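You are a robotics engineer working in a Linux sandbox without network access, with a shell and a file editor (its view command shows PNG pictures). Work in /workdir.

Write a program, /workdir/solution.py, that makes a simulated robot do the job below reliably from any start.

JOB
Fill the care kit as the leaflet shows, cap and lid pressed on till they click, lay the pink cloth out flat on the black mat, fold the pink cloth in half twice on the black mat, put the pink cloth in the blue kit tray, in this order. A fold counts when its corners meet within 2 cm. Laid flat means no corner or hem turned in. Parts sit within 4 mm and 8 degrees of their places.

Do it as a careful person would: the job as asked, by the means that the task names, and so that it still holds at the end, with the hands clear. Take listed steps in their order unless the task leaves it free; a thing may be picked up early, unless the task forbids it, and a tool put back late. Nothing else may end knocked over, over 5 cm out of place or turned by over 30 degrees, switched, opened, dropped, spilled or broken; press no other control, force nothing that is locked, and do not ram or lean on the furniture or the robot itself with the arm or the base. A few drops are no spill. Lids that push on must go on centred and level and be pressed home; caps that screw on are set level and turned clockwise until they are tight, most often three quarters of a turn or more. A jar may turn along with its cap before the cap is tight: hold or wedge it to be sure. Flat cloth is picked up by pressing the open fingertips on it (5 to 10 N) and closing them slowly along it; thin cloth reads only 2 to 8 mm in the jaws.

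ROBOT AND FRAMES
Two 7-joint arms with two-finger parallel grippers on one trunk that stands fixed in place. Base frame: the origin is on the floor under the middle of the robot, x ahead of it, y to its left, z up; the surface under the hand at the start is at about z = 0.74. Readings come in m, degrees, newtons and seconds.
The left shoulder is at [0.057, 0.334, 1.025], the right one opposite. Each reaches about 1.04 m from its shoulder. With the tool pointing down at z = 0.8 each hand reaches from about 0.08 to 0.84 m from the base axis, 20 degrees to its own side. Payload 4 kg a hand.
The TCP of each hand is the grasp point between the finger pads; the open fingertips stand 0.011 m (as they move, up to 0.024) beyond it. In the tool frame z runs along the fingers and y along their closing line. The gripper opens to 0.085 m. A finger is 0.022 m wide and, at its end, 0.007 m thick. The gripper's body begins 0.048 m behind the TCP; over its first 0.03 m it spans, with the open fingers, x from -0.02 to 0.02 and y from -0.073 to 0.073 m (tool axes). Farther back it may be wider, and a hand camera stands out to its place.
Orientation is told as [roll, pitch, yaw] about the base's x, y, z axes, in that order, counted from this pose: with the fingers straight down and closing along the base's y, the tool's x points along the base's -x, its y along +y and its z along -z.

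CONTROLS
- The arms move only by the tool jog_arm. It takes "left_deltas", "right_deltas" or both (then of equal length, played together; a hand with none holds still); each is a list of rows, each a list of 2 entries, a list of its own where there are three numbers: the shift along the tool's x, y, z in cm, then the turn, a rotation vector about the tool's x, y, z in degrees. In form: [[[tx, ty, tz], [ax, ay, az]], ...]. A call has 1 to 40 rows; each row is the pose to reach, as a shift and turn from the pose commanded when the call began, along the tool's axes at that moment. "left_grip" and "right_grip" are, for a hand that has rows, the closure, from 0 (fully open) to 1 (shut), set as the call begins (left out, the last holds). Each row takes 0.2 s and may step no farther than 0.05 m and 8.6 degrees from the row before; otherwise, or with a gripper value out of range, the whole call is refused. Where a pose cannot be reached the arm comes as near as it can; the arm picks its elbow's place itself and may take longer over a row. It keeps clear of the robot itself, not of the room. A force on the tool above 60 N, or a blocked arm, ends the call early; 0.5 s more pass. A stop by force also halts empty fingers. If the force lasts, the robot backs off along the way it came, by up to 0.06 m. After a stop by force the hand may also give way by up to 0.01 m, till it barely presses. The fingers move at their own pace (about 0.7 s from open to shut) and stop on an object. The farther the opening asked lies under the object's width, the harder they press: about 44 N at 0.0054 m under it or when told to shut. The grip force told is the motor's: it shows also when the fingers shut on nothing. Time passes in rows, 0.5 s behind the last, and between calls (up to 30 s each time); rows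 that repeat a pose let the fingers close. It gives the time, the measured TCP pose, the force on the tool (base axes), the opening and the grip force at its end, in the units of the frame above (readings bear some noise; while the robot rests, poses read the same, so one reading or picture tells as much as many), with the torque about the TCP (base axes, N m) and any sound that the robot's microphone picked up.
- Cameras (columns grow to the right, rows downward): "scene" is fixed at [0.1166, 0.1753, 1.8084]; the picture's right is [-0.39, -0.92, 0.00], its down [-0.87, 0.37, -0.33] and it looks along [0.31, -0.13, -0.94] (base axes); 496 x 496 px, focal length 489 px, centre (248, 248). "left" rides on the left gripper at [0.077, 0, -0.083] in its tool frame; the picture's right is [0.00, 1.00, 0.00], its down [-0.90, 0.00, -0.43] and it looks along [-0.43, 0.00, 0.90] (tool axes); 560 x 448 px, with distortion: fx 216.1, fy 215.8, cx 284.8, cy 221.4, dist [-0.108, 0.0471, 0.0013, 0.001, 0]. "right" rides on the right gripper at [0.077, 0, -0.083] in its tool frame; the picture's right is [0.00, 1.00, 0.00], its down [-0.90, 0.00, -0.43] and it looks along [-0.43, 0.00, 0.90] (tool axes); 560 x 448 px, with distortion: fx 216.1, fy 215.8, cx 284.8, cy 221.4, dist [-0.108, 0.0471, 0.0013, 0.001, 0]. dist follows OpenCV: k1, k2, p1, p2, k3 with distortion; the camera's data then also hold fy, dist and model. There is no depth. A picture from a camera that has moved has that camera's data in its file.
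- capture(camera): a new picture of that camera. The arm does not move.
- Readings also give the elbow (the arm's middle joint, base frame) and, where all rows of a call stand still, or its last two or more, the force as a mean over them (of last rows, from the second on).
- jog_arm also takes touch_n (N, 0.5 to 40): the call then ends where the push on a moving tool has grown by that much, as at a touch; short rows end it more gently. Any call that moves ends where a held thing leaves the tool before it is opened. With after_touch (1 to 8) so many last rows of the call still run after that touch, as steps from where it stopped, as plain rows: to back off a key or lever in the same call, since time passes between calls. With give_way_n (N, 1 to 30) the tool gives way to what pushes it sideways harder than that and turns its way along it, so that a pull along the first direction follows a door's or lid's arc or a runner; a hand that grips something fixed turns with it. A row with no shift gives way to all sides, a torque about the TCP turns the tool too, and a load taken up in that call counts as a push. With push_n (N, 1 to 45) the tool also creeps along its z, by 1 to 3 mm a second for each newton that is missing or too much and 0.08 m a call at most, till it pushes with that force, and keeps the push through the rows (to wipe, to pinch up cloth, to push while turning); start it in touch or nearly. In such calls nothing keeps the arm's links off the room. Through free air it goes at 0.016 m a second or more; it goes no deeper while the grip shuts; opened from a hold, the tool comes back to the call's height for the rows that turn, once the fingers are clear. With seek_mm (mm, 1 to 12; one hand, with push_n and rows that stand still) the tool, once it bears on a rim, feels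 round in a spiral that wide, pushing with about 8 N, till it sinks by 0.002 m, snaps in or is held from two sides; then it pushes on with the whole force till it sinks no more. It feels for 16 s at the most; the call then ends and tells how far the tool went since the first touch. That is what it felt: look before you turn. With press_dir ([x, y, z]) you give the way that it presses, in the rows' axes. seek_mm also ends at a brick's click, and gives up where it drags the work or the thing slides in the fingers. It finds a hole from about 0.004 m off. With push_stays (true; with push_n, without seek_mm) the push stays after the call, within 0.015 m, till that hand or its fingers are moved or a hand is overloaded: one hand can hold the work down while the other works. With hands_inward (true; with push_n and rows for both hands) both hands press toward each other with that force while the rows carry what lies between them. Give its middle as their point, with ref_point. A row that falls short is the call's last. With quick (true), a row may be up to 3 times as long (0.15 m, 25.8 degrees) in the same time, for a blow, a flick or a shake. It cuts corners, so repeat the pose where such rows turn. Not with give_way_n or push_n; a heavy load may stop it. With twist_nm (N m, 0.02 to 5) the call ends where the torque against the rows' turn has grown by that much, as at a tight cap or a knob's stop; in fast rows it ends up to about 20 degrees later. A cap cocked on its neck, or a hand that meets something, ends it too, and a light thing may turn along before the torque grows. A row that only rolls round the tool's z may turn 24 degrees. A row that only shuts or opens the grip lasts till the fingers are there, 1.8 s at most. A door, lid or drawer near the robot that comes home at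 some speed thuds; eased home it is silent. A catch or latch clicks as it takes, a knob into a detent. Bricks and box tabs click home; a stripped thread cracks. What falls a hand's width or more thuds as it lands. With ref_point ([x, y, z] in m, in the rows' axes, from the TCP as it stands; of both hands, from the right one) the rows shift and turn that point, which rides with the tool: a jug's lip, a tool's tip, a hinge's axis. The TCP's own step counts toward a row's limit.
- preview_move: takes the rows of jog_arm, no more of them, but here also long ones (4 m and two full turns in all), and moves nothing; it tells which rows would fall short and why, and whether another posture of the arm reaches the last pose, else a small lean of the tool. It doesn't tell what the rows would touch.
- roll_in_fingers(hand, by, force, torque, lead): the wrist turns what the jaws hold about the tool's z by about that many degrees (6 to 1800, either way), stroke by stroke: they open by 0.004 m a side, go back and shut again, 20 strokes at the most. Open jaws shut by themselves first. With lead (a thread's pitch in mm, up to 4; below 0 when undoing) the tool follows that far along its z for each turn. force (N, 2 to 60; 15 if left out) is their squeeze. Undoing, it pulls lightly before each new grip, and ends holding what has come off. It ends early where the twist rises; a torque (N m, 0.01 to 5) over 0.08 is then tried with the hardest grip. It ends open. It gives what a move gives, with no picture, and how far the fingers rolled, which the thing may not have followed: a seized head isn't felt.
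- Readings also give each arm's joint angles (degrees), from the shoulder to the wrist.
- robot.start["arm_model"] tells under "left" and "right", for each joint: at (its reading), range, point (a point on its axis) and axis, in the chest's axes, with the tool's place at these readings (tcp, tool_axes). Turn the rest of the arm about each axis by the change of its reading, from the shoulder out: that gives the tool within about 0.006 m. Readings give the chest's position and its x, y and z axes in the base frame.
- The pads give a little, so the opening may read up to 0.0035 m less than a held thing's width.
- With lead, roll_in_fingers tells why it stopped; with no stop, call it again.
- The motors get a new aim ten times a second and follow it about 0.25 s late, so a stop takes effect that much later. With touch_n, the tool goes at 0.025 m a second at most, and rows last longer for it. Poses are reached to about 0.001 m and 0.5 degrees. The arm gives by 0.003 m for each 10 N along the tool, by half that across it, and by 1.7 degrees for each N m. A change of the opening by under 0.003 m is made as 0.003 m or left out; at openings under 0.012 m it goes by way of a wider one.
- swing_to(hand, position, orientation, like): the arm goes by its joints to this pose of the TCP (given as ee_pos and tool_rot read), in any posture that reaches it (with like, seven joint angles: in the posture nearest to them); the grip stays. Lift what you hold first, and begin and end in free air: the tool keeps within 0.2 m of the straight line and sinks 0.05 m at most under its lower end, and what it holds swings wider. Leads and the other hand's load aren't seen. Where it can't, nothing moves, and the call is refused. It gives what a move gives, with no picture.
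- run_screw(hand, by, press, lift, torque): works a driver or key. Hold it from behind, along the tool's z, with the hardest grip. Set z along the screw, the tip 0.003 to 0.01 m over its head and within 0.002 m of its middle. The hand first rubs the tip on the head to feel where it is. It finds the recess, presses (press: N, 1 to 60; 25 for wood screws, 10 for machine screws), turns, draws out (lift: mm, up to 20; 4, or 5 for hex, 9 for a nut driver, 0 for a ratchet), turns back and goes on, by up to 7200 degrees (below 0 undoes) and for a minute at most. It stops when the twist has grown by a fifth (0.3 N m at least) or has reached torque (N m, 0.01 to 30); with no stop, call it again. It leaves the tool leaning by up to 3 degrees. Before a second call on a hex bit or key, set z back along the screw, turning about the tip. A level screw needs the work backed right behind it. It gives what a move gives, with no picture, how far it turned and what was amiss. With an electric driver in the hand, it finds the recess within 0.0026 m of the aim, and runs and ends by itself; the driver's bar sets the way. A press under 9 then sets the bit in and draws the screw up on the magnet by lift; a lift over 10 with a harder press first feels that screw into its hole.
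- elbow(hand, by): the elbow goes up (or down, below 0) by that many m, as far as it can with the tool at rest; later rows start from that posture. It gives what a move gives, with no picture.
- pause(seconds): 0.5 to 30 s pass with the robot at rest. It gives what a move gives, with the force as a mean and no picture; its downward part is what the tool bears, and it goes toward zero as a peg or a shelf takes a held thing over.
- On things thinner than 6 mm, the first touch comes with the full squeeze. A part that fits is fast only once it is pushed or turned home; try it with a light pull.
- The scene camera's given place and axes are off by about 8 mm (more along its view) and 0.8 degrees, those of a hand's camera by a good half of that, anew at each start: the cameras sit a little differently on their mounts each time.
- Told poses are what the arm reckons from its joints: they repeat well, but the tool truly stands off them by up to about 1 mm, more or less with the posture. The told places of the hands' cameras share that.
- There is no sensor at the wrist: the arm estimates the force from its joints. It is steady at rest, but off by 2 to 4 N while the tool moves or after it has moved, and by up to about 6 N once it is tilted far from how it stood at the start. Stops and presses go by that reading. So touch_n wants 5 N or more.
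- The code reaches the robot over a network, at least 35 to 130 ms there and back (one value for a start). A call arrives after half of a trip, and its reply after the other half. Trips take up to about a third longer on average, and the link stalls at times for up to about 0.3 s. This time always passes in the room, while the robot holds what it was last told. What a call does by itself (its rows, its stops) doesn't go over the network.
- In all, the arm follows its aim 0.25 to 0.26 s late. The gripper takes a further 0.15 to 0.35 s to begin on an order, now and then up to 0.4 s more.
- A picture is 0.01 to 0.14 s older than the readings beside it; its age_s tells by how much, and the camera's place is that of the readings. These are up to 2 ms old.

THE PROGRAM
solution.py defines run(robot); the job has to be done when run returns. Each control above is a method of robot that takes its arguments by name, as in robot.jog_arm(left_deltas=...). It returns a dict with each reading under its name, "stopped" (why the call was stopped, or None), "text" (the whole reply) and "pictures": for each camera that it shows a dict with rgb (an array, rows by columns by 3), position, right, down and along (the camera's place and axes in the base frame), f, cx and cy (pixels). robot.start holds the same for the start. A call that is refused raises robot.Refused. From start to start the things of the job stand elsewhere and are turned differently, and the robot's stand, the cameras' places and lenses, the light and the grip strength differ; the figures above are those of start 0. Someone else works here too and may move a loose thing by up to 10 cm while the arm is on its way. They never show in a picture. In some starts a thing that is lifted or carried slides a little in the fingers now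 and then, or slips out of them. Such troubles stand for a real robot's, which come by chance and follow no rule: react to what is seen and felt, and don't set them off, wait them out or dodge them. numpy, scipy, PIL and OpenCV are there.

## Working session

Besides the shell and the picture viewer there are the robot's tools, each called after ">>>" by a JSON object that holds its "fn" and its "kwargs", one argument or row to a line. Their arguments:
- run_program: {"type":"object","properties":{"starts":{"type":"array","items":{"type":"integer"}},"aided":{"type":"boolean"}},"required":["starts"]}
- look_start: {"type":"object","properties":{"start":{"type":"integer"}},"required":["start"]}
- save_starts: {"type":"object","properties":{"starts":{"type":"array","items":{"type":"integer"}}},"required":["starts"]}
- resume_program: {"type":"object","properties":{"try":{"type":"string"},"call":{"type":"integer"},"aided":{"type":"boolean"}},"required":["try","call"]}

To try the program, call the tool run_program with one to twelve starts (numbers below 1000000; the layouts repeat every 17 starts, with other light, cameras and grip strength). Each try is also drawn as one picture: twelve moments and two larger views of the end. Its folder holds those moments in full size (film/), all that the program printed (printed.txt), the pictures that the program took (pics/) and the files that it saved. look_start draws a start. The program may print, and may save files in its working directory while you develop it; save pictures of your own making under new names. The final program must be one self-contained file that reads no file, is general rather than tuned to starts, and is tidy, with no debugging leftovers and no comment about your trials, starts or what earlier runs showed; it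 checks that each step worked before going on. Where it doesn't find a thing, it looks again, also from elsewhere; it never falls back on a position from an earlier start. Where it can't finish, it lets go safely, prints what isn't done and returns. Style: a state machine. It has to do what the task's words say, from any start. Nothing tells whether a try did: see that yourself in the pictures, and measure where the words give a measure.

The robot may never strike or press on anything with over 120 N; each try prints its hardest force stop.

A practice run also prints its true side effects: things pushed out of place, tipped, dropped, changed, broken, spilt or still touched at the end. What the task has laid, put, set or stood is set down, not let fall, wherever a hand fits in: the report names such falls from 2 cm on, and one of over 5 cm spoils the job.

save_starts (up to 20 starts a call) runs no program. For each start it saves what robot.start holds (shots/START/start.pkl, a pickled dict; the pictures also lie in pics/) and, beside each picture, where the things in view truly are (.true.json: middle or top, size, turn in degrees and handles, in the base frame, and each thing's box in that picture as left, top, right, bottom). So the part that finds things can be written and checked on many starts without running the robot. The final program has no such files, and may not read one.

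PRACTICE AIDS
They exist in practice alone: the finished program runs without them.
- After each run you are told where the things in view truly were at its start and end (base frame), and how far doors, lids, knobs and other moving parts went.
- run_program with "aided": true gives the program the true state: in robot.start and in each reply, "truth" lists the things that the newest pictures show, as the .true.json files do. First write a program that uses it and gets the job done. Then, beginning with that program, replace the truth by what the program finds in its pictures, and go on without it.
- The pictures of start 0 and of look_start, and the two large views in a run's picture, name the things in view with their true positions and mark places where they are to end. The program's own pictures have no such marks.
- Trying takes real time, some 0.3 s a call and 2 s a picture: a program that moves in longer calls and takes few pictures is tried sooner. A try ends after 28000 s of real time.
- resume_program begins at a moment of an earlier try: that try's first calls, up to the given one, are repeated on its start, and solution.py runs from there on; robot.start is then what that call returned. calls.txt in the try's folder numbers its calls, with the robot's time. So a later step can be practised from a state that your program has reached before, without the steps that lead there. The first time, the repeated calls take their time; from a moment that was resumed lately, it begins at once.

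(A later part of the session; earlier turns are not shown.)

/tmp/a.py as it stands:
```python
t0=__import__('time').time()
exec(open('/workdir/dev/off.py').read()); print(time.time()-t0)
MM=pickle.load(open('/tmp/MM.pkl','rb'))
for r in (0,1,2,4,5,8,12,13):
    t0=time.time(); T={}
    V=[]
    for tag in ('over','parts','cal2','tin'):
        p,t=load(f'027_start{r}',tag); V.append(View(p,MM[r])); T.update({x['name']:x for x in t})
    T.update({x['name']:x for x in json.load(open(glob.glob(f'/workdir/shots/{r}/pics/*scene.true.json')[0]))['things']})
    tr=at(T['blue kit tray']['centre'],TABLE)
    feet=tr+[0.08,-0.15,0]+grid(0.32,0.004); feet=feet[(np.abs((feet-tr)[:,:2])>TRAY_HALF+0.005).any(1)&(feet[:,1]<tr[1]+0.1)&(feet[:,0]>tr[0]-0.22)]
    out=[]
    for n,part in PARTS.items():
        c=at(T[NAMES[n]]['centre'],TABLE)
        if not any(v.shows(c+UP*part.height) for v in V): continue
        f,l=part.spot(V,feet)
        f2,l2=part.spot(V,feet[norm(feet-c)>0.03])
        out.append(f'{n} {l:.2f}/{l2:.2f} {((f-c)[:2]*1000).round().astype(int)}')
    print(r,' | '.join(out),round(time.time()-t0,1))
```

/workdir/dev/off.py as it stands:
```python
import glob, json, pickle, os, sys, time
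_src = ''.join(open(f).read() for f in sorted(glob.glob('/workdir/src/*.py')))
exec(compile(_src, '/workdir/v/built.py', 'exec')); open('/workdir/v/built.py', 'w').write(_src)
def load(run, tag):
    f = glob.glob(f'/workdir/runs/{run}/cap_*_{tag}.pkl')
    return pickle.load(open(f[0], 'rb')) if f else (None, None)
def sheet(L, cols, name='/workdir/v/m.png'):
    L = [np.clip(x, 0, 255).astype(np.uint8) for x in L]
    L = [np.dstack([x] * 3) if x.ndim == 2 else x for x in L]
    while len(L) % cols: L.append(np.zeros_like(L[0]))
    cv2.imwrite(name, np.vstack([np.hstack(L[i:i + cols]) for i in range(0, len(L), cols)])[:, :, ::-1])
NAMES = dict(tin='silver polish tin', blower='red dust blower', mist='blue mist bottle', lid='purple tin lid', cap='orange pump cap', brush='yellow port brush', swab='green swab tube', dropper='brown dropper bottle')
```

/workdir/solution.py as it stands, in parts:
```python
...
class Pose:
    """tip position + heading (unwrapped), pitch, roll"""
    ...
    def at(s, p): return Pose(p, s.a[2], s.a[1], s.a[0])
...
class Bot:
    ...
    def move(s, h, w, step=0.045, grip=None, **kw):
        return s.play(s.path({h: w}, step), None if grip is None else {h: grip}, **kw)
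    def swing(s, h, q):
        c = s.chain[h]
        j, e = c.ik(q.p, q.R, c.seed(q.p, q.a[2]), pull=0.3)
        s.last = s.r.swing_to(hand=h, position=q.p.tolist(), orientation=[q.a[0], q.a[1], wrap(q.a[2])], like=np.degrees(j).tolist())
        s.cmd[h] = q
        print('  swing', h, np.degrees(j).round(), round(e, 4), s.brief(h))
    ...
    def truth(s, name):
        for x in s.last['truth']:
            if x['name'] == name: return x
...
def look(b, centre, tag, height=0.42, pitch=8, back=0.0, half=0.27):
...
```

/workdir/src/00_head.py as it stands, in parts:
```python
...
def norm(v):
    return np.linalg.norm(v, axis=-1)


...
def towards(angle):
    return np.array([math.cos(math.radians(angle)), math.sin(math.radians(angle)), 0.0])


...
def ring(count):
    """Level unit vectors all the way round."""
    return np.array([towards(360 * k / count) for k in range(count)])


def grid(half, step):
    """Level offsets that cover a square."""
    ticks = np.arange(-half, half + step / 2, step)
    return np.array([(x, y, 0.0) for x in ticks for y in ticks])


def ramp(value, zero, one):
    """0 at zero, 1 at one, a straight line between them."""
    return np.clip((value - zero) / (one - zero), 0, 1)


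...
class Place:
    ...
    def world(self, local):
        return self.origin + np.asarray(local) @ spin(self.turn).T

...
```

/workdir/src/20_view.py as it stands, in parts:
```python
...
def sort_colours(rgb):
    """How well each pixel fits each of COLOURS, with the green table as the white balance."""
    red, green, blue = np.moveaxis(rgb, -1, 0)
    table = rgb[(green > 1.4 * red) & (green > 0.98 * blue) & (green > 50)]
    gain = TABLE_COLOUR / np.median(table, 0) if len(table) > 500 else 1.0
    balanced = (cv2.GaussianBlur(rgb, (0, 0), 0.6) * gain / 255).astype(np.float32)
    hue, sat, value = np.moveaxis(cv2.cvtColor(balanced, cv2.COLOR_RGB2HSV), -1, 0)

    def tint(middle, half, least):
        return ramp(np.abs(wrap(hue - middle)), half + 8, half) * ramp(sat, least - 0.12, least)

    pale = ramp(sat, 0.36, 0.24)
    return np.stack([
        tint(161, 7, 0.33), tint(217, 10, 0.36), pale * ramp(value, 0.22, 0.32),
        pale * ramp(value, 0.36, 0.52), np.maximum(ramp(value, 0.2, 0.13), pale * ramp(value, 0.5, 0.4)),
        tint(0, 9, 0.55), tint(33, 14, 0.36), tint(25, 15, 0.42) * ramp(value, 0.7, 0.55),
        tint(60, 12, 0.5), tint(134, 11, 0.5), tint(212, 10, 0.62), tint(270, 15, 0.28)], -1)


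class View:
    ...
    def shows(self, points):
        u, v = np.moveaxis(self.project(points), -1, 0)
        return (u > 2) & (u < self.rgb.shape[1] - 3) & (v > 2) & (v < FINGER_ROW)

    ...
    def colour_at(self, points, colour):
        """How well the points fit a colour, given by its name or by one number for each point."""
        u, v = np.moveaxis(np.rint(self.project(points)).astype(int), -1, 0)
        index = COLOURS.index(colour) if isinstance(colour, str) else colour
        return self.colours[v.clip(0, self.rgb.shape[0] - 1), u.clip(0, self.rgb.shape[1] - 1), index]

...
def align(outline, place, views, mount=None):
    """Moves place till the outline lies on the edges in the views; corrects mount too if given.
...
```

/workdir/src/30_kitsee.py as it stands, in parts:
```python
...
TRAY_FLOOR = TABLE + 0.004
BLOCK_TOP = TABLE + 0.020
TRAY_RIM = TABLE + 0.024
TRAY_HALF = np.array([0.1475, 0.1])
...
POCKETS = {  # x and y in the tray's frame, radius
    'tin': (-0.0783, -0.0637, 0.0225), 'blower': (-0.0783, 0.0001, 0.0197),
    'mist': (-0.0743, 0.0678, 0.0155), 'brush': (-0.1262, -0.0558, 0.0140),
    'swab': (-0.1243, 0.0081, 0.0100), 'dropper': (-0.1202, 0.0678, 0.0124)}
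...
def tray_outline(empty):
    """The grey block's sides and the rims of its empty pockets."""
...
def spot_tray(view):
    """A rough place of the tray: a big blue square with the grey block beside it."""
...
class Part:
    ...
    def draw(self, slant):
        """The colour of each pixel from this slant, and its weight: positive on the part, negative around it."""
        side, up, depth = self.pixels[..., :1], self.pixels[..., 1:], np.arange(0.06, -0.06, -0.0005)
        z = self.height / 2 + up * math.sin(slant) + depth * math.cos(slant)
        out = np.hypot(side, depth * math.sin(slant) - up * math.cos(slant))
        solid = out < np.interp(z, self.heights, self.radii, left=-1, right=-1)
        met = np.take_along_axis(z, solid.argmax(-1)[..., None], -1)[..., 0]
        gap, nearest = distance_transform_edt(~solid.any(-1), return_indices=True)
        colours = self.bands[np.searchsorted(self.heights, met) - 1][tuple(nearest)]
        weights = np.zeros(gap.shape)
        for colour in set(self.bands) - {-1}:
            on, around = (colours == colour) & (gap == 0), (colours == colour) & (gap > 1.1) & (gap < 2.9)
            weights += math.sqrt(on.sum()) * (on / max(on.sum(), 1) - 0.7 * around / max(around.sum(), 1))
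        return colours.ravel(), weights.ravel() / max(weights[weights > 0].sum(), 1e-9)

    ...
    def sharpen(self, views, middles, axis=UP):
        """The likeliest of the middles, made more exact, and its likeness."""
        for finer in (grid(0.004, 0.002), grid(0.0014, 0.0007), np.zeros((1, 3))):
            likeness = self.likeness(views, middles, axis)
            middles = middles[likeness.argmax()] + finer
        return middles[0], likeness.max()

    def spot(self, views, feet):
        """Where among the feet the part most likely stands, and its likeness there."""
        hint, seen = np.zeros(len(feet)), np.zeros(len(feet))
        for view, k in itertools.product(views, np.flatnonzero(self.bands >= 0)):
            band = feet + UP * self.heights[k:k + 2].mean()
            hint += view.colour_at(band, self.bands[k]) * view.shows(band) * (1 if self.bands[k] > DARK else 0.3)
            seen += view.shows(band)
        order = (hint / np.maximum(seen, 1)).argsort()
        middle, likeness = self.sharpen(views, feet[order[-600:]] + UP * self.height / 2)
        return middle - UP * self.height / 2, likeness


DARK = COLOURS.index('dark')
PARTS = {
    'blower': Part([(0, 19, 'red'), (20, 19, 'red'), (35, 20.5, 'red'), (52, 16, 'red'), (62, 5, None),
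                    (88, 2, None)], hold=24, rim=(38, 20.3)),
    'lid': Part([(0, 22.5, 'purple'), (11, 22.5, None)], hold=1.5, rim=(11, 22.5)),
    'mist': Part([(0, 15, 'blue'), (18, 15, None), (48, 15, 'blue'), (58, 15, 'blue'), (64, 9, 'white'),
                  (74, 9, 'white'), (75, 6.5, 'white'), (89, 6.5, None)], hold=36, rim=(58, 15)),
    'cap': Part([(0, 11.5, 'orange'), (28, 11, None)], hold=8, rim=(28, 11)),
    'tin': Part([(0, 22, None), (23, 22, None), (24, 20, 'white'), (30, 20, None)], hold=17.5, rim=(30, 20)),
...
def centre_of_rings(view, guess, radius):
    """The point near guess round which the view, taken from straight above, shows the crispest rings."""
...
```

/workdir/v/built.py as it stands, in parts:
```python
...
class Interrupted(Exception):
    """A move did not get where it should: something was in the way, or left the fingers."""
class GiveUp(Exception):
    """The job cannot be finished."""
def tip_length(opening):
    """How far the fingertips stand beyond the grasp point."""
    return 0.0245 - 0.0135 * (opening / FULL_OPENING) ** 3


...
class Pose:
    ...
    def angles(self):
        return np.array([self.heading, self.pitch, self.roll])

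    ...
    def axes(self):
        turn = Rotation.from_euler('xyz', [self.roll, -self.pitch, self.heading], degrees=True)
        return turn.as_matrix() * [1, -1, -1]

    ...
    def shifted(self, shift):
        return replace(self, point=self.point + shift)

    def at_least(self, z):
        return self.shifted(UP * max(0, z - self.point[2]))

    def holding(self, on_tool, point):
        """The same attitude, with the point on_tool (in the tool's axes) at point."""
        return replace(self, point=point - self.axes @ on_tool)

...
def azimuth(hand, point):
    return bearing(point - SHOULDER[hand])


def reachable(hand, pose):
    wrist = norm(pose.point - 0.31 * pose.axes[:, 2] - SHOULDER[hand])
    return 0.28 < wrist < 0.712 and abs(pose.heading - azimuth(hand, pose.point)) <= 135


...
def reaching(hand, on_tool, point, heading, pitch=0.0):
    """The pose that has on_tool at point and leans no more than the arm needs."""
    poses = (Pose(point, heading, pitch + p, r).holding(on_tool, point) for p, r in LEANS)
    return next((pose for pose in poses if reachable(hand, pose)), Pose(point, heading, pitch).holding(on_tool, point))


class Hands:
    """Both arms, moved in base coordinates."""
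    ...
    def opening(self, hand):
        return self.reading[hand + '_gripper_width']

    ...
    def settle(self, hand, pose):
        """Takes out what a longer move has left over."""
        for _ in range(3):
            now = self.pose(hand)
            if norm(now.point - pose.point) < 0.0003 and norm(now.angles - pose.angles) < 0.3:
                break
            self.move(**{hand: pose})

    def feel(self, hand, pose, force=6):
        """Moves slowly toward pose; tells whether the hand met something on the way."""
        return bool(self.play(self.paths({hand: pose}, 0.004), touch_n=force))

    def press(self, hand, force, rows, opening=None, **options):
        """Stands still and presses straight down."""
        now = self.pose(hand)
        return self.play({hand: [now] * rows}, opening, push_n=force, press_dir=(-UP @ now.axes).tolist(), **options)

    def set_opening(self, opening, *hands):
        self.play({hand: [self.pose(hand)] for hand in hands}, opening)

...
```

```bash
cd /workdir; python3 - <<'E'
s=open('src/30_kitsee.py').read()
s=s.replace('''        gap, nearest = distance_transform_edt(~solid.any(-1), return_indices=True)
        colours = self.bands[np.searchsorted(self.heights, met) - 1][tuple(nearest)]
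''','''        colours = np.where(solid.any(-1), self.bands[np.searchsorted(self.heights, met) - 1], -1)
        gap, nearest = distance_transform_edt(colours < 0, return_indices=True)
        colours = colours[tuple(nearest)]
''').replace("(colours == colour) & (gap > 1.1) & (gap < 2.9)","(colours == colour) & (gap < 2.5) & ~solid.any(-1)")
s=s.replace("[(0, 11.5, 'orange'), (28, 11, None)]","[(0, 11.5, 'brown'), (27, 11, 'orange'), (28, 11, None)]")
s=s.replace("order[-600:]","order[-400:]")
open('src/30_kitsee.py','w').write(s)
s=open('src/20_view.py').read()
s=s.replace("tint(33, 14, 0.36), tint(25, 15, 0.42) * ramp(value, 0.7, 0.55),","tint(33, 14, 0.3) * ramp(value, 0.4, 0.55), tint(27, 15, 0.42),")
open('src/20_view.py','w').write(s)
E
python3 /tmp/a.py
```

```text
1.6055762767791748
0 blower 0.80/0.25 [0 4] | lid 0.90/0.15 [0 1] | mist 0.63/0.42 [4 2] | cap 0.80/0.30 [-1  3] | tin 0.78/0.66 [285 184] | brush 0.71/0.37 [-2  3] | swab 0.54/0.41 [-5  1] | dropper 0.58/0.37 [-1  0] 4.9
1 lid 0.81/0.00 [-4  2] | mist 0.71/0.26 [ 2 -4] | cap 0.93/0.45 [ 5 -3] | tin 0.77/0.75 [-3  1] | brush 0.67/0.21 [-2  2] | dropper 0.57/0.35 [-2 -1] 2.8
2 blower 0.80/0.30 [8 0] | lid 0.84/0.14 [ 1 -1] | cap 0.69/0.24 [-1 -1] | tin 0.78/0.78 [194 143] | brush 0.76/0.34 [3 0] | dropper 0.66/0.34 [ 0 -1] 2.9
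4 blower 0.77/0.33 [-3 -4] | lid 0.73/0.13 [-2  0] | mist 0.78/0.34 [3 0] | cap 0.49/0.40 [-1  2] | tin 0.86/0.72 [-3 -2] | brush 0.69/0.38 [-1  2] | swab 0.52/0.41 [-4  1] 3.3
5 blower 0.76/0.32 [-4  0] | lid 0.82/0.00 [-3  1] | cap 0.89/0.23 [ 0 -2] | tin 0.77/0.77 [ 101 -281] | brush 0.72/0.25 [0 0] | swab 0.42/0.30 [-3  2] | dropper 0.60/0.40 [-5  0] 3.4
8 lid 0.86/0.00 [1 1] | mist 0.52/0.34 [-2 -1] | cap 0.91/0.26 [ 0 -1] | tin 0.77/0.77 [ 134 -276] | brush 0.65/0.25 [-1  1] | swab 0.59/0.31 [-3 -1] | dropper 0.69/0.37 [0 0] 2.9
12 blower 0.84/0.21 [-2  0] | lid 0.89/0.15 [1 0] | mist 0.62/0.41 [0 1] | cap 0.82/0.24 [ 1 -2] | tin 0.74/0.67 [ 104 -153] | swab 0.64/0.37 [-5 -3] | dropper 0.61/0.46 [-3  0] 3.6
13 lid 0.85/0.00 [0 0] | mist 0.45/0.38 [-2  1] | cap 0.84/0.21 [ 1 -1] | tin 0.79/0.79 [ 182 -275] | brush 0.83/0.27 [4 2] | swab 0.44/0.28 [-2  4] | dropper 0.66/0.41 [2 1] 3.3
```

```bash
cd /workdir; python3 - <<'E'
s=open('src/30_kitsee.py').read()
a=s.index("    def spot(self"); b=s.index("DARK = ")
s=s[:a]+'''    def spot(self, views, feet):
        """Where among the feet the part most likely stands, with bare table round it, and its likeness there."""
        hint, seen = np.zeros(len(feet)), np.zeros(len(feet))
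        for view, k in itertools.product(views, np.flatnonzero(self.bands >= 0)):
            band = feet + UP * self.heights[k:k + 2].mean()
            hint += view.colour_at(band, self.bands[k]) * view.shows(band) * (1 if self.bands[k] > DARK else 0.3)
            seen += view.shows(band)
        hint /= np.maximum(seen, 1)
        feet, hint = feet[hint.argsort()[-3000:]], np.sort(hint)[-3000:]
        round_it = feet[:, None] + ring(12) * (self.radius + 0.006)
        bare = np.max([view.colour_at(round_it, 'table') * view.shows(round_it) for view in views], 0).mean(1)
        best = (hint * ramp(bare, 0.3, 0.7)).argsort()[-250:]
        middle, likeness = self.sharpen(views, feet[best[bare[best] >= min(0.5, bare[best].max())]] + UP * self.height / 2)
        return middle - UP * self.height / 2, likeness


'''+s[b:]
s+='''

def hand_points(opening):
    """Points all over the fingers, the gripper's body and its camera, in the tool's axes."""
    gap, tip = opening / 2, tip_length(opening)
    boxes = [((-0.011, 0.011), (gap, gap + 0.008), (-0.016, tip)),
             ((-0.012, 0.012), (gap, gap + 0.018), (-0.026, -0.012)),
             ((-0.020, 0.020), (gap * 0.8, gap + 0.032), (-0.048, -0.026)),
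             ((-0.020, 0.020), (0, 0.073), (-0.080, -0.048)),
             ((-0.040, 0.040), (0, 0.060), (-0.200, -0.080)),
             ((0.040, 0.100), (0, 0.030), (-0.120, -0.066))]
    half = np.vstack([list(itertools.product(*(np.linspace(low, high, 2 + int((high - low) / 0.014))
                                               for low, high in box))) for box in boxes])
    return np.vstack([half, half * [1, -1, 1]])


def clearance(points, tray, standing):
    """How far the points stay from the tray and from the standing parts, a list of (part, foot)."""
    local = tray.local(points)
    beside = (np.abs(local[:, :2]) - TRAY_HALF).max(1)
    above = points[:, 2] - np.where(local[:, 0] > -0.056, TRAY_RIM, BLOCK_TOP)
    gaps = [np.maximum(beside, above * 8).min()]
    for part, foot in standing:
        offset = points - foot
        widest = np.maximum.accumulate(part.radii[::-1])[::-1]
        beside = norm(offset[:, :2]) - np.interp(offset[:, 2], part.heights, widest)
        gaps.append(np.maximum(beside, offset[:, 2] - part.height).min())
    return min(gaps)


def unseen_share(points, views):
    """The share of the points through which no view has seen the table or the tray."""
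    free = [(view.colour_at(points, 'table') + view.colour_at(points, 'tray') > 0.4) & view.shows(points)
            for view in views]
    return 1 - np.any(free, 0).mean()


def holding_pose(part, foot, heading, pitch):
    """The hand's pose when it holds the part that stands at foot."""
    lean = math.radians(abs(pitch))
    tips = foot + UP * (part.hold + 0.011 * math.sin(lean))
    pose = Pose(tips + UP * min(0.012, (part.height - tips[2] + foot[2]) / 2), heading, pitch)
    return pose.holding([0, 0, tip_length(part.width) - (pose.point - tips)[2] / math.cos(lean)], pose.point)


def best_pose(part, foot, pitch, spare, tray, standing, views=()):
    """(cost, pose): the hold at foot that leaves most room, with the fingers opened by spare."""
    body, ahead = hand_points(part.width + spare), azimuth('right', foot)
    options = [(math.inf, None)]
    for heading in ahead + np.arange(-125, 126, 10):
        pose = holding_pose(part, foot, heading, pitch)
        if reachable('right', pose) and reachable('right', pose.shifted(UP * 0.12)):
            points = pose.point + body @ pose.axes.T
            room = clearance(points, tray, standing)
            cost = 3 * ramp(room, 0.012, 0) + 3000 * max(0.001 - room, 0) + abs(heading - ahead) / 300
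            options.append((cost + (10 * unseen_share(points, views) if views else 0), pose))
    return min(options, key=lambda option: option[0])
'''
open('src/30_kitsee.py','w').write(s)
E
cat > src/50_job.py <<'E'


# ---------------------------------------------------------------------------- the job

KIT_ORDER = ('tin', 'blower', 'mist', 'lid', 'cap', 'brush', 'swab', 'dropper')  # the leaflet's steps
CLOSURES = {'lid': ('tin', 0.022), 'cap': ('mist', 0.064)}  # what it closes, and how high it sits on that
REST = {'left': Pose(np.array([0.5, 0.35, 1.05]), 0, 20), 'right': Pose(np.array([0.4, -0.4, 1.05]), 20, 20)}
OVER_PARTS = TABLE + 0.11  # nothing of the kit stands this high
FINGER_ROOM = 0.016


def lookout(hand, point, height, heading=0.0, pitch=0.0):
    """The pose that has the hand's camera straight above point."""
    return reaching(hand, CAMERA_ON_TOOL, at(point, TABLE + height), heading, pitch)


class Job:
    """Each state is a method that does one step and returns the next state."""

    def __init__(self, robot):
        self.hands = Hands(robot)
        self.tries = {}
        self.tray = None
        self.views = []  # the last survey of the loose parts
        self.loose = {}  # name: foot, of the parts on the table
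        self.seated = {}  # name: foot in the tray's frame
        self.held = None  # (name, the hand's pose at the part's foot)

    def run(self):
        state = self.get_ready
        while state:
            try:
                state = state()
            except Interrupted as reason:
                print('interrupted:', reason)
                self.count('recover', 12)
                state = self.recover

    def count(self, what, most):
        """Counts a try at something and gives up when there have been too many."""
        self.tries[what] = self.tries.get(what, 0) + 1
        if self.tries[what] > most:
            raise GiveUp(f'too many tries: {what}')
        return self.tries[what]

    def look_from(self, hand, pose):
        now = self.hands.pose(hand)
        self.hands.move(**{hand: [now.at_least(min(pose.point[2], OVER_PARTS + 0.03)), pose]})
        return self.hands.look(hand)

    # ---- finding the kit

    def get_ready(self):
        for hand in ('left', 'right'):
            self.hands.swing(hand, REST[hand])
        self.hands.set_opening(FULL_OPENING, 'left', 'right')
        return self.calibrate

    def empty_pockets(self):
        return [name for name in POCKETS if name not in self.seated]

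    def find_tray(self):
        """Looks over the table from one spot after another till the tray shows."""
        for spot in ((0.52, -0.2), (0.42, -0.05), (0.62, -0.3), (0.45, -0.4)):
            view = self.look_from('right', lookout('right', spot, 0.45, pitch=12))
            rough = spot_tray(view)
            if rough:
                self.tray, _, share = align(tray_outline(self.empty_pockets()), rough, [view])
                if share > 0.35:
                    return view
        raise GiveUp('the tray is nowhere to be seen')

    def calibrate(self):
        """Finds how the right camera sits on its hand, from views of the pockets from several sides."""
        self.count('calibrate', 3)
        views = [self.find_tray()]
        block = self.tray.world([-0.1, 0, 0])
        ahead = azimuth('right', block)
        for heading, height in ((0, 0.23), (90, 0.23), (0, 0.32), (-90, 0.23)):
            spot = block + 0.02 * towards(ahead + heading)
            views.append(self.look_from('right', lookout('right', spot, height, ahead + heading)))
        self.tray, mount, share = align(tray_outline(POCKETS), self.tray, views, self.hands.mounts['right'])
        if share < 0.75:
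            return self.calibrate
        self.hands.mounts['right'] = mount
        return self.survey

    def survey(self):
        """Finds the parts that are still on the table."""
        spots = [self.tray.origin + [x, y, 0] for x, y in ((-0.04, -0.1), (0.15, -0.12), (0.15, -0.34), (-0.04, -0.34))]
        self.views = [self.look_from('right', lookout('right', spot, 0.33, pitch=8)) for spot in spots]
        feet = self.tray.origin + [0.08, -0.15, 0] + grid(0.36, 0.004)
        feet = feet[(np.abs(self.tray.local(feet)[:, :2]) > TRAY_HALF + 0.005).any(1)]
        self.loose = {}
        for name, part in PARTS.items():
            if name not in self.seated:
                foot, likeness = part.spot(self.views, feet)
                if likeness > 0.35:
                    self.loose[name] = foot
                    feet = feet[norm(feet - foot) > part.radius + 0.006]
        return self.pick

    # ---- filling the kit

    def seat_of(self, name):
        """Where the part's foot belongs."""
        if name in CLOSURES:
            under, height = CLOSURES[name]
            return self.tray.world(self.seated[under]) + UP * height
        return at(self.tray.world(POCKETS[name]), TRAY_FLOOR)

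    def standing(self, *but):
        feet = {**self.loose, **{name: self.tray.world(foot) for name, foot in self.seated.items()}}
        return [(PARTS[name], foot) for name, foot in feet.items() if name not in but]

    def setting_pose(self, name, pitch):
        under = CLOSURES.get(name, (name,))[0]
        return best_pose(PARTS[name], self.seat_of(name), pitch, 0.008, self.tray, self.standing(name, under))

    def picking_pose(self, name):
        """The hold that leaves most room, both where the part stands and where it goes."""
        best = (math.inf, None)
        for pitch in sorted(range(-36, 37, 4), key=abs):
            if abs(pitch) / 6 < best[0]:
                cost, pose = best_pose(PARTS[name], self.loose[name], pitch, FINGER_ROOM, self.tray,
                                       self.standing(name), self.views)
                if pose:
                    cost += abs(pitch) / 6 + self.setting_pose(name, pitch)[0]
                    best = min(best, (cost, pose), key=lambda option: option[0])
        if best[1] is None:
            raise GiveUp(f'the {name} is out of reach')
        return best[1]

    def look_down_on(self, point, pose, hanging=0.025):
        """A view from straight above point, with the hand turned as in pose and its load over all parts."""
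        above = pose.holding(CAMERA_ON_TOOL, point).at_least(OVER_PARTS + hanging)
        if not reachable('right', above):
            above = lookout('right', point, 0.22 + hanging, 0.5 * pose.heading + 0.5 * azimuth('right', point))
        now = self.hands.pose('right')
        self.hands.move(right=[now.at_least(OVER_PARTS + hanging), above])
        return self.hands.look('right')

    def measure(self, name, foot, pose):
        """The part's exact foot near the given one, or None if it does not stand there."""
        part = PARTS[name]
        view = self.look_down_on(foot, pose)
        middle, likeness = part.sharpen([view], foot + UP * part.height / 2 + grid(0.008, 0.004))
        exact = centre_of_rings(view, at(middle, foot[2] + part.rim_height), part.rim_radius)
        return at(exact, foot[2])

    def pick(self):
        name = next((name for name in KIT_ORDER if name not in self.seated), None)
        if name is None:
            return None
        self.count(name, 6)
        if name not in self.loose:
            return self.survey
        part, pose = PARTS[name], self.picking_pose(name)
        foot = self.loose[name] = self.measure(name, self.loose[name], pose)
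        pose = holding_pose(part, foot, pose.heading, pose.pitch)
        self.hands.move(right=pose.at_least(OVER_PARTS + 0.025), opening=part.width + FINGER_ROOM)
        middle = foot + UP * part.height / 2
        seen, likeness = part.sharpen([self.hands.look('right')], middle + grid(0.012, 0.004))
        if likeness < 0.25 or norm(seen - middle) > 0.007:
            return self.survey
        ready = pose.shifted(UP * (part.height - part.hold + 0.008))
        self.hands.move(right=ready)
        self.hands.settle('right', ready)
        if self.hands.feel('right', pose, 8):
            raise Interrupted('the fingers met something')
        self.hands.settle('right', pose)
        self.hands.set_opening(part.width - 0.008, 'right')
        if abs(self.hands.opening('right') - part.width) > 0.005:
            raise Interrupted('the fingers are empty')
        self.held = name, self.hands.pose('right').shifted(-foot)
        del self.loose[name]
        return self.carry

    def carry(self):
        name, hold = self.held
        part = PARTS[name]
        pose = self.setting_pose(name, hold.pitch)[1]
        view = self.look_down_on(self.seat_of(name), pose, hold.point[2])
        tray, _, share = align(tray_outline(self.empty_pockets()), self.tray, [view])
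        if share < 0.35:
            self.find_tray()
            return self.carry
        self.tray = tray
        seat = self.seat_of(name)
        if name in CLOSURES:
            under = PARTS[CLOSURES[name][0]]
            rim = centre_of_rings(view, at(seat, TRAY_FLOOR + under.rim_height), under.rim_radius)
            entry = TRAY_FLOOR + under.height
        else:
            rim = centre_of_rings(view, at(seat, BLOCK_TOP), POCKETS[name][2])
            entry = BLOCK_TOP
        pose = holding_pose(part, at(rim, seat[2]), pose.heading, hold.pitch)
        ready = pose.shifted(UP * (entry - seat[2] + 0.012))
        self.hands.move(right=[pose.at_least(OVER_PARTS + hold.point[2]), ready])
        self.hands.settle('right', ready)
        self.goal = pose
        return self.press_on if name in CLOSURES else self.insert

    def short_of_goal(self):
        return self.hands.pose('right').point[2] - self.goal.point[2]

    def insert(self):
        self.hands.feel('right', self.goal.shifted(-UP * 0.004))
        if self.short_of_goal() > 0.003:
            self.hands.press('right', 12, 3, seek_mm=4)
        return self.let_go

    def press_on(self):
        self.hands.feel('right', self.goal.shifted(-UP * 0.004))
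        self.hands.press('right', 30, 8)
        return self.let_go

    def let_go(self):
        name, _ = self.held
        self.hands.set_opening(PARTS[name].width + 0.008, 'right')
        self.held = None
        foot = self.measure(name, self.seat_of(name), self.goal)
        self.seated[name] = self.tray.local(foot)
        return self.pick

    def recover(self):
        self.held = None
        self.hands.set_opening(min(FULL_OPENING, self.hands.opening('right') + 0.015), 'right')
        return self.survey


def run(robot):
    try:
        Job(robot).run()
    except GiveUp as reason:
        print('Not done:', reason)
E
cat > dev/spy.py <<'E'


# ---- development wrapper
import builtins, time as _time, pickle as _pickle
_log = open('log.txt', 'a', buffering=1)
def print(*a): builtins.print(*a, file=_log)
_NAMES = dict(tin='silver polish tin', blower='red dust blower', mist='blue mist bottle', lid='purple tin lid', cap='orange pump cap', brush='yellow port brush', swab='green swab tube', dropper='brown dropper bottle', tray='blue kit tray', cloth='pink cloth', mat='black mat')
def _r(v, k=1000, n=1): return (np.asarray(v, float) * k).round(n).tolist()
class Spy:
    def __init__(s, r):
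        s.r = r; s.start = r.start; s.Refused = r.Refused; s.n = 0; s.truth = {}; s.t0 = _time.time(); s.take(r.start); s.last = r.start; s.job = None
    def take(s, out):
        s.truth.update({t['name']: t for t in out.get('truth', [])})
    def T(s, n): return s.truth.get(_NAMES[n])
    def __getattr__(s, name):
        def call(**kw):
            out = getattr(s.r, name)(**kw); s.n += 1; s.take(out)
            if name != 'capture': s.last = out
            notes = ' '.join(l for l in out['text'].split('\n') if not l.startswith(('left_', 'right_', 'time_s', 'chest', 'left joints', 'right joints', 'truth')))
            if name == 'capture':
                h = kw['camera']; print(f'  #{s.n} capture {h}')
                _pickle.dump((out['pictures'][h], s.job.hands.mounts.get(h), out.get('truth')), open(f'cap_{s.n:03d}.pkl', 'wb'))
            else:
                hs = [h for h in ('left', 'right') if h + '_deltas' in kw or kw.get('hand') == h]
                opts = {k: (round(v, 2) if isinstance(v, float) else v) for k, v in kw.items() if not k.endswith('deltas') and k not in ('press_dir', 'position', 'orientation', 'like')}
                print(f'  #{s.n} t={out["time_s"]}', opts, *[f"{h[0]} {_r(out[h+'_ee_pos'])} {out[h+'_tool_rot']} F={out[h+'_force']} w={out[h+'_gripper_width']*1000:.1f}/{out[h+'_gripper_force']}" for h in hs], notes[:260])
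            return out
        return call
def _trace(cls, name, show=None):
    f = getattr(cls, name)
    def g(self, *a, **k):
        if show is None: print(f'STATE {name} t={SPY.last["time_s"]} wall={_time.time()-SPY.t0:.0f}')
        out = f(self, *a, **k)
        if show: print('   ', name, show(self, out, *a))
        return out
    g.__name__ = name
    setattr(cls, name, g)
def _tracef(name, show):
    f = globals()[name]
    def g(*a, **k):
        out = f(*a, **k); print('   ', name, show(out, *a)); return out
    globals()[name] = g
def _err(n, p):
    t = SPY.T(n)
    return f'{n} {_r(p)}' + (f' err {_r((np.array(p) - t["centre"])[:2])} z {t["foot_top_z"]} tilt {t["tilt"]}' if t else '')
_PN = {id(p): n for n, p in PARTS.items()}
_HELP = {'run', 'count', 'look_from', 'empty_pockets', 'seat_of', 'standing', 'setting_pose', 'look_down_on', 'short_of_goal', 'measure', 'picking_pose', '__init__'}
for _n in [n for n, f in vars(Job).items() if callable(f) and n not in _HELP and f.__code__.co_argcount == 1]: _trace(Job, _n)
_trace(Job, 'measure', lambda s, o, n, *a: None if o is None else _err(n, o))
_trace(Job, 'picking_pose', lambda s, o, n: (n, o.angles.round()))
_trace(Part, 'sharpen', lambda s, o, *a: (_err(_PN[id(s)], o[0]), round(o[1], 2)))
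_tracef('align', lambda o, *a: (_r(o[0].origin[:2]), round(o[0].turn, 2), None if o[1] is None else _r(o[1]), round(o[2], 2)))
_tracef('centre_of_rings', lambda o, v, g, *a: (_r(o), 'moved', _r((o - g)[:2])))
_init = Job.__init__
def _init2(self, robot): _init(self, robot); robot.job = self
Job.__init__ = _init2
_run = run
def run(robot):
    global SPY
    SPY = Spy(robot)
    _run(SPY)
    builtins.print('seated', list(SPY.job.seated), SPY.job.tries)
E
cat > dev/mk.sh <<'E'
#!/bin/bash
# mk.sh [extra dev files]: build solution.py with the development wrapper
cd /workdir; cat src/*.py dev/spy.py "$@" > solution.py; python3 -m py_compile solution.py
E
chmod +x dev/mk.sh; dev/mk.sh; python3 /tmp/a.py
```

```text
1.695995807647705
0 blower 0.80/0.25 [0 4] | lid 0.90/0.00 [0 1] | mist 0.63/0.40 [4 2] | cap 0.80/0.30 [-1  3] | tin 0.75/0.42 [-5  2] | brush 0.71/0.38 [-2  3] | swab 0.54/0.35 [-5  1] | dropper 0.58/0.37 [-1  0] 3.4
1 lid 0.81/0.00 [-4  2] | mist 0.71/0.26 [ 2 -4] | cap 0.93/0.22 [ 5 -3] | tin 0.77/0.47 [-3  1] | brush 0.67/0.21 [-2  2] | dropper 0.57/0.35 [-2 -1] 1.9
2 blower 0.80/0.30 [8 0] | lid 0.84/0.00 [ 1 -1] | cap 0.69/0.24 [-1 -1] | tin 0.65/0.65 [ 1 -3] | brush 0.76/0.33 [3 0] | dropper 0.66/0.34 [ 0 -1] 1.9
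4 blower 0.77/0.33 [-3 -4] | lid 0.73/0.14 [-2  0] | mist 0.78/0.31 [3 0] | cap 0.49/0.40 [-1  2] | tin 0.86/0.51 [-3 -2] | brush 0.69/0.28 [-1  2] | swab 0.52/0.30 [-4  1] 2.3
5 blower 0.76/0.29 [-4  0] | lid 0.82/0.00 [-3  1] | cap 0.89/0.23 [ 0 -2] | tin 0.69/0.55 [-3  3] | brush 0.72/0.25 [0 0] | swab 0.42/0.32 [-3  2] | dropper 0.60/0.40 [-5  0] 2.2
8 lid 0.86/0.00 [1 1] | mist 0.52/0.34 [-2 -1] | cap 0.91/0.26 [ 0 -1] | tin 0.77/0.47 [-3  0] | brush 0.65/0.25 [-1  1] | swab 0.59/0.31 [-3 -1] | dropper 0.69/0.37 [0 0] 2.1
12 blower 0.84/0.21 [-2  0] | lid 0.89/0.00 [1 0] | mist 0.62/0.32 [0 1] | cap 0.82/0.24 [ 1 -2] | tin 0.78/0.69 [-4 -4] | swab 0.64/0.30 [-5 -3] | dropper 0.61/0.46 [-3  0] 2.2
13 lid 0.85/0.00 [0 0] | mist 0.45/0.38 [-2  1] | cap 0.84/0.21 [ 1 -1] | tin 0.77/0.59 [-3  2] | brush 0.83/0.27 [4 2] | swab 0.44/0.33 [-2  4] | dropper 0.66/0.41 [2 1] 2.1
```

>>> {"fn": "run_program", "kwargs": {
  "starts": [0,7,8],
  "aided": true
}}

```text
start 0: the program ran to its end; ended at 240 s after 174 calls; force stops 0; side effects: none; picture: runs/028_start0/film.png
truly, at the start (base frame, m): blue mist bottle middle [0.601, -0.232, 0.784], turned 94.0 degrees; red dust blower middle [0.495, -0.209, 0.784], turned -121.0 degrees; silver polish tin middle [0.441, -0.307, 0.755], turned -40.0 degrees; brown dropper bottle middle [0.391, -0.384, 0.774], turned 151.0 degrees; green swab tube middle [0.347, -0.295, 0.773], turned 128.0 degrees; yellow port brush middle [0.363, -0.202, 0.77], turned -70.0 degrees; orange pump cap middle [0.425, -0.206, 0.754], turned 145.0 degrees; purple tin lid middle [0.556, -0.295, 0.745], turned -92.0 degrees; pink cloth middle [0.764, 0.414, 0.763], its own corners [[0.812, 0.325, 0.758], [0.776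, 0.428, 0.74], [0.773, 0.481, 0.758], [0.72, 0.356, 0.741]], 22% lying open; black mat top [0.482, 0.28, 0.74], turned -90.0 degrees; kit case top [0.522, -0.06, 0.744], turned -90.0 degrees; blue kit tray middle [0.475, -0.06, 0.752], turned -90.0 degrees; pocketed middle frame middle [0.497, -0.475, 0.756], turned -90.0 degrees; care kit leaflet middle [0.767, 0.064, 0.873], turned -81.0 degrees; wide parts rest middle [0.497, -0.525, 0.746], turned -90.0 degrees
truly, at the end (base frame, m): blue mist bottle middle [0.601, -0.232, 0.784], turned 94.0 degrees; red dust blower middle [0.492, -0.201, 0.784], turned -120.0 degrees; silver polish tin middle [0.397, -0.123, 0.759], turned -31.0 degrees; brown dropper bottle middle [0.391, -0.384, 0.774], turned 151.0 degrees; green swab tube middle [0.347, -0.295, 0.773], turned 128.0 degrees; yellow port brush middle [0.363, -0.202, 0.77], turned -70.0 degrees; orange pump cap middle [0.425, -0.206, 0.754], turned 145.0 degrees; purple tin lid middle [0.556, -0.295, 0.745], turned -92.0 degrees; pink cloth middle [0.764, 0.414, 0.763], its own corners [[0.812, 0.325, 0.758], [0.776, 0.428, 0.74], [0.773, 0.481, 0.758], [0.72, 0.356, 0.741]], 22% lying open; black mat top [0.482, 0.28, 0.74], turned -90.0 degrees; kit case top [0.522, -0.06, 0.744], turned -90.0 degrees; pocketed middle frame middle [0.497, -0.475, 0.756], turned -90.0 degrees; wide parts rest middle [0.497, -0.525, 0.746], turned -90.0 degrees; copper backed screen middle [0.497, -0.575, 0.754], turned -90.0 degrees; black loudspeaker middle [0.455, -0.661, 0.756], turned -90.0 degrees; round vibration motor middle [0.497, -0.661, 0.755], turned -90.0 degrees
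seated ['tin'] {'calibrate': 1, 'tin': 1, 'blower': 7, 'recover': 6}

start 7: the program ran to its end; ended at 348 s after 248 calls; force stops 0; side effects: none; picture: runs/028_start7/film.png
truly, at the start (base frame, m): blue mist bottle middle [0.324, -0.234, 0.784], turned 68.0 degrees; red dust blower middle [0.413, -0.37, 0.784], turned -85.0 degrees; silver polish tin middle [0.631, -0.389, 0.755], turned -41.0 degrees; brown dropper bottle middle [0.426, -0.211, 0.774], turned -167.0 degrees; green swab tube middle [0.523, -0.308, 0.773], turned 111.0 degrees; yellow port brush middle [0.483, -0.362, 0.77], turned 118.0 degrees; orange pump cap middle [0.473, -0.301, 0.754], turned 45.0 degrees; purple tin lid middle [0.547, -0.244, 0.745], turned 81.0 degrees; pink cloth middle [0.862, 0.345, 0.761], its own corners [[0.897, 0.233, 0.752], [0.886, 0.343, 0.741], [0.912, 0.476, 0.741], [0.768, 0.304, 0.741]], 31% lying open; black mat top [0.482, 0.28, 0.74], turned -90.0 degrees; kit case top [0.522, -0.06, 0.744], turned -90.0 degrees; blue kit tray middle [0.475, -0.06, 0.752], turned -90.0 degrees; pocketed middle frame middle [0.497, -0.475, 0.756], turned -90.0 degrees; care kit leaflet middle [0.788, -0.079, 0.873], turned -89.0 degrees; wide parts rest middle [0.497, -0.525, 0.746], turned -90.0 degrees; copper backed screen middle [0.497, -0.575, 0.754], turned -90.0 degrees
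truly, at the end (base frame, m): blue mist bottle middle [0.401, 0.008, 0.788], turned 113.0 degrees; red dust blower middle [0.396, -0.06, 0.788], turned -30.0 degrees; silver polish tin middle [0.397, -0.124, 0.759], turned -44.0 degrees; brown dropper bottle middle [0.354, 0.009, 0.778], turned -96.0 degrees; green swab tube middle [0.35, -0.052, 0.777], turned 12.0 degrees; yellow port brush middle [0.348, -0.117, 0.774], turned 70.0 degrees; orange pump cap middle [0.401, 0.008, 0.824], turned 141.0 degrees; purple tin lid middle [0.397, -0.124, 0.774], turned 62.0 degrees; pink cloth middle [0.862, 0.345, 0.761], its own corners [[0.897, 0.233, 0.752], [0.886, 0.343, 0.741], [0.912, 0.476, 0.741], [0.768, 0.304, 0.741]], 31% lying open; black mat top [0.482, 0.28, 0.74], turned -90.0 degrees; kit case top [0.522, -0.06, 0.744], turned -90.0 degrees; blue kit tray middle [0.475, -0.06, 0.752], turned -90.0 degrees
seated ['tin', 'blower', 'mist', 'lid', 'cap', 'brush', 'swab', 'dropper'] {'calibrate': 1, 'tin': 1, 'blower': 1, 'mist': 5, 'lid': 1, 'cap': 1, 'brush': 1, 'swab': 1, 'dropper': 1}

start 8: the program ran to its end; ended at 280 s after 208 calls; force stops 0; side effects: none; picture: runs/028_start8/film.png
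truly, at the start (base frame, m): blue mist bottle middle [0.402, -0.414, 0.784], turned -170.0 degrees; red dust blower middle [0.828, -0.475, 0.784], turned -179.0 degrees; silver polish tin middle [0.51, -0.429, 0.755], turned 70.0 degrees; brown dropper bottle middle [0.593, -0.489, 0.774], turned 94.0 degrees; green swab tube middle [0.481, -0.512, 0.773], turned 101.0 degrees; yellow port brush middle [0.425, -0.539, 0.77], turned 131.0 degrees; orange pump cap middle [0.721, -0.572, 0.754], turned -76.0 degrees; purple tin lid middle [0.675, -0.474, 0.745], turned -156.0 degrees; pink cloth middle [0.903, 0.204, 0.759], its own corners [[0.99, 0.128, 0.76], [0.929, 0.209, 0.743], [0.917, 0.306, 0.762], [0.836, 0.125, 0.741]], 28% lying open; black mat top [0.582, 0.08, 0.74], turned -90.0 degrees; kit case top [0.622, -0.26, 0.744], turned -90.0 degrees; blue kit tray middle [0.575, -0.26, 0.752], turned -90.0 degrees; pocketed middle frame middle [0.597, -0.675, 0.756], turned -90.0 degrees
truly, at the end (base frame, m): blue mist bottle middle [0.5, -0.19, 0.788], turned -119.0 degrees; red dust blower middle [0.496, -0.258, 0.788], turned -151.0 degrees; silver polish tin middle [0.496, -0.322, 0.759], turned 84.0 degrees; brown dropper bottle middle [0.454, -0.189, 0.778], turned 71.0 degrees; green swab tube middle [0.451, -0.25, 0.777], turned 106.0 degrees; yellow port brush middle [0.448, -0.314, 0.774], turned 133.0 degrees; orange pump cap middle [0.5, -0.19, 0.824], turned -58.0 degrees; purple tin lid middle [0.496, -0.322, 0.774], turned -172.0 degrees; pink cloth middle [0.903, 0.204, 0.759], its own corners [[0.99, 0.128, 0.76], [0.929, 0.209, 0.743], [0.917, 0.306, 0.762], [0.836, 0.125, 0.741]], 28% lying open; black mat top [0.582, 0.08, 0.74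], turned -90.0 degrees; kit case top [0.622, -0.259, 0.744], turned -90.0 degrees; blue kit tray middle [0.575, -0.259, 0.752], turned -90.0 degrees
seated ['tin', 'blower', 'mist', 'lid', 'cap', 'brush', 'swab', 'dropper'] {'calibrate': 1, 'tin': 1, 'blower': 1, 'mist': 1, 'lid': 1, 'cap': 1, 'brush': 1, 'swab': 1, 'dropper': 1}
```

```bash
cd /workdir
cut -c1-330 runs/028_start8/log.txt | sed -n '1,75p'
```

```text
STATE get_ready t=0.0 wall=0
  #1 t=7.4 {'hand': 'left'} l [499.9, 350.2, 1050.3] [0.0, 20.1, -179.9] F=[0.8, -0.7, 0.3] w=85.2/0.0 
  #2 t=18.1 {'hand': 'right'} r [399.7, -399.8, 1050.0] [-0.2, 19.9, -159.9] F=[1.9, -0.5, -1.0] w=85.2/0.2 
  #3 t=18.8 {'left_grip': 0.0, 'right_grip': 0.0} l [499.9, 350.0, 1050.1] [0.0, 20.0, -180.0] F=[1.7, 1.3, 0.5] w=85.2/0.1 r [399.7, -399.8, 1049.8] [-0.2, 19.9, -159.9] F=[1.9, -0.5, -1.0] w=85.2/0.0 
STATE calibrate t=18.8 wall=18
STATE find_tray t=18.8 wall=18
  #4 t=21.0 {} r [462.5, -199.1, 1092.3] [0.5, 12.0, 179.7] F=[0.9, -0.3, -1.7] w=85.2/0.0 
  #5 capture right
    align ([579.2, -262.5], 0.36, [], np.float64(0.95))
  #6 t=23.3 {} r [424.4, -272.3, 886.3] [-0.4, 0.1, -170.7] F=[0.0, -0.2, -0.4] w=85.2/0.1 
  #7 capture right
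  #8 t=26.9 {} r [487.8, -319.4, 887.8] [0.2, -0.2, -81.0] F=[-0.8, -0.3, -0.7] w=85.2/0.1 
  #9 capture right
  #10 t=30.2 {} r [423.3, -272.5, 977.2] [-0.1, 0.1, -171.1] F=[1.2, -0.1, 0.6] w=85.2/0.0 
  #11 capture right
  #12 t=33.6 {} r [469.0, -206.2, 886.1] [0.3, 0.0, 99.3] F=[0.6, -2.0, -1.5] w=85.2/0.0 
  #13 capture right
    align ([574.4, -258.7], 0.19, [4.2, 0.1, 3.2, -3.7, 6.0, 4.5], np.float64(0.98))
STATE survey t=33.6 wall=40
  #14 t=37.1 {} r [469.6, -358.5, 977.9] [0.1, 8.2, -180.0] F=[0.7, 0.9, -0.8] w=85.2/0.0 
  #15 capture right
  #16 t=39.1 {} r [660.3, -378.9, 976.3] [0.0, 7.6, 180.0] F=[0.4, -1.3, -0.7] w=85.2/0.1 
  #17 capture right
  #18 t=41.2 {} r [659.1, -598.4, 977.0] [-0.6, 8.3, -180.0] F=[-0.2, 0.4, -1.1] w=85.2/0.0 
  #19 capture right
  #20 t=43.2 {} r [469.2, -598.5, 976.9] [0.6, 8.3, -179.8] F=[-0.8, 0.0, -1.1] w=85.2/0.0 
  #21 capture right
    sharpen ('blower [829.1, -474.7, 784.0] err [1.1, 0.3] z [0.74, 0.828] tilt 0', np.float64(0.84))
    sharpen ('lid [675.1, -472.7, 745.5] err [0.1, 1.3] z [0.74, 0.751] tilt 0', np.float64(0.88))
    sharpen ('mist [399.7, -414.1, 784.5] err [-2.3, -0.1] z [0.74, 0.829] tilt 0', np.float64(0.57))
    sharpen ('cap [720.4, -572.7, 754.0] err [-0.6, -0.7] z [0.74, 0.767] tilt 0', np.float64(0.87))
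    sharpen ('tin [507.1, -430.1, 755.0] err [-2.9, -1.1] z [0.74, 0.77] tilt 0', np.float64(0.77))
    sharpen ('brush [423.1, -538.0, 770.0] err [-1.9, 1.0] z [0.74, 0.8] tilt 0', np.float64(0.71))
    sharpen ('swab [479.1, -512.7, 773.0] err [-1.9, -0.7] z [0.74, 0.806] tilt 0', np.float64(0.57))
    sharpen ('dropper [593.1, -488.0, 774.0] err [0.1, 1.0] z [0.74, 0.808] tilt 0', np.float64(0.66))
STATE pick t=43.2 wall=57
    picking_pose ('tin', array([-18.,   0.,   0.]))
  #22 t=47.9 {} r [434.0, -407.0, 875.1] [0.2, -0.3, 162.0] F=[-0.3, -0.2, 0.5] w=85.2/0.0 
  #23 capture right
    sharpen ('tin [511.8, -430.7, 755.0] err [1.8, -1.7] z [0.74, 0.77] tilt 0', np.float64(0.73))
    centre_of_rings ([509.8, -427.5, 770.0], 'moved', [-2.0, 3.1])
    measure tin [509.8, -427.5, 740.0] err [-0.2, 1.5] z [0.74, 0.77] tilt 0
  #24 t=49.8 {'right_grip': 0.29} r [510.1, -427.4, 875.5] [0.0, -0.1, 162.6] F=[0.9, 1.2, -0.2] w=60.4/0.0 
  #25 capture right
    sharpen ('tin [507.1, -427.5, 755.0] err [-2.9, 1.5] z [0.74, 0.77] tilt 0', np.float64(0.96))
  #26 t=51.1 {} r [510.2, -427.2, 800.4] [-0.3, -0.1, 162.5] F=[1.0, -0.4, 0.5] w=60.0/0.2 
  #27 t=51.9 {} r [510.0, -427.3, 800.4] [0.0, 0.3, 162.0] F=[1.2, -0.5, 0.0] w=60.4/0.0 
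  #28 t=52.7 {} r [509.3, -427.4, 800.2] [0.3, 0.0, 162.6] F=[0.0, -1.1, -0.3] w=60.4/0.0 
  #29 t=53.5 {} r [509.5, -427.8, 801.7] [-0.3, 0.0, 162.5] F=[-1.0, -1.7, 0.4] w=60.4/0.1 
  #30 t=55.2 {'touch_n': 8} r [509.8, -427.4, 779.5] [0.0, -0.4, 162.5] F=[-0.1, 0.0, 0.7] w=60.0/0.0 
  #31 t=56.0 {} r [509.9, -427.5, 780.6] [-0.1, 0.4, 162.0] F=[-1.5, 0.0, 0.9] w=60.4/0.0 
  #32 t=56.8 {} r [510.2, -427.2, 779.4] [0.3, 0.0, 162.5] F=[-1.9, -1.9, 1.3] w=60.4/0.1 
  #33 t=57.5 {} r [509.2, -427.8, 780.3] [0.0, -0.4, 162.5] F=[-0.1, -0.7, 1.1] w=60.4/0.1 
  #34 t=59.4 {'right_grip': 0.58} r [509.4, -427.7, 780.5] [-0.3, -0.1, 162.5] F=[0.9, -0.8, 1.0] w=44.0/28.1 
STATE carry t=59.4 wall=76
  #35 t=61.4 {} r [419.2, -316.5, 890.8] [0.1, -0.3, 176.0] F=[-1.2, -1.8, -2.6] w=44.0/28.4 
  #36 capture right
    align ([574.0, -258.7], 0.18, [], np.float64(1.0))
    centre_of_rings ([495.8, -322.6, 760.0], 'moved', [-0.1, 0.0])
  #37 t=63.1 {} r [497.4, -322.9, 812.0] [0.1, 0.0, 175.9] F=[-0.5, -1.0, -0.9] w=44.0/28.3 
  #38 t=63.9 {} r [495.4, -322.6, 811.7] [0.1, 0.0, 175.9] F=[-0.3, -0.4, -2.7] w=44.0/28.2 
  #39 t=64.7 {} r [495.7, -322.7, 812.8] [0.1, 0.0, 175.9] F=[-0.6, -1.2, -2.4] w=44.0/28.7 
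  #40 t=65.7 {} r [495.6, -322.7, 811.3] [-0.3, -0.3, 175.9] F=[-0.3, -0.5, -1.9] w=44.0/28.2 
STATE insert t=65.7 wall=88
  #41 t=67.3 {'touch_n': 6} r [495.9, -322.1, 798.6] [-0.2, -0.3, 175.9] F=[-0.1, -0.6, 0.9] w=44.0/28.7 stopped in row 5 (right hand): the force on the tool changed by as much as was asked; the commanded pose now lies on the row's line, as far along as the tool got
  #42 t=71.6 {'push_n': 12, 'seek_mm': 4} r [494.5, -323.1, 784.7] [0.0, -0.3, 176.0] F=[-0.1, -1.4, 0.4] w=44.0/28.0 the right tool went since the first touch: [-0.0014, -0.001, -0.0139] stopped in row 3 (right hand): it sank and bears again, or is held from two sides; the commanded pose is now the measured one
STATE let_go t=71.6 wall=98
  #43 t=72.6 {'right_grip': 0.39} r [494.5, -323.1, 784.6] [0.0, -0.3, 176.0] F=[0.2, -1.0, -0.1] w=52.4/0.1 
  #44 t=74.1 {} r [419.2, -316.9, 875.3] [0.0, 0.1, 176.0] F=[-0.9, -0.7, -0.8] w=52.4/0.1 
  #45 capture right
    sharpen ('tin [497.9, -319.3, 759.0] err [1.9, 3.7] z [0.744, 0.774] tilt 0', np.float64(0.67))
    centre_of_rings ([495.3, -321.9, 774.0], 'moved', [-2.6, -2.6])
    measure tin [495.3, -321.9, 744.0] err [-0.7, 1.1] z [0.744, 0.774] tilt 0
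STATE pick t=74.1 wall=102
    picking_pose ('blower', array([ 4., 28.,  0.]))
```

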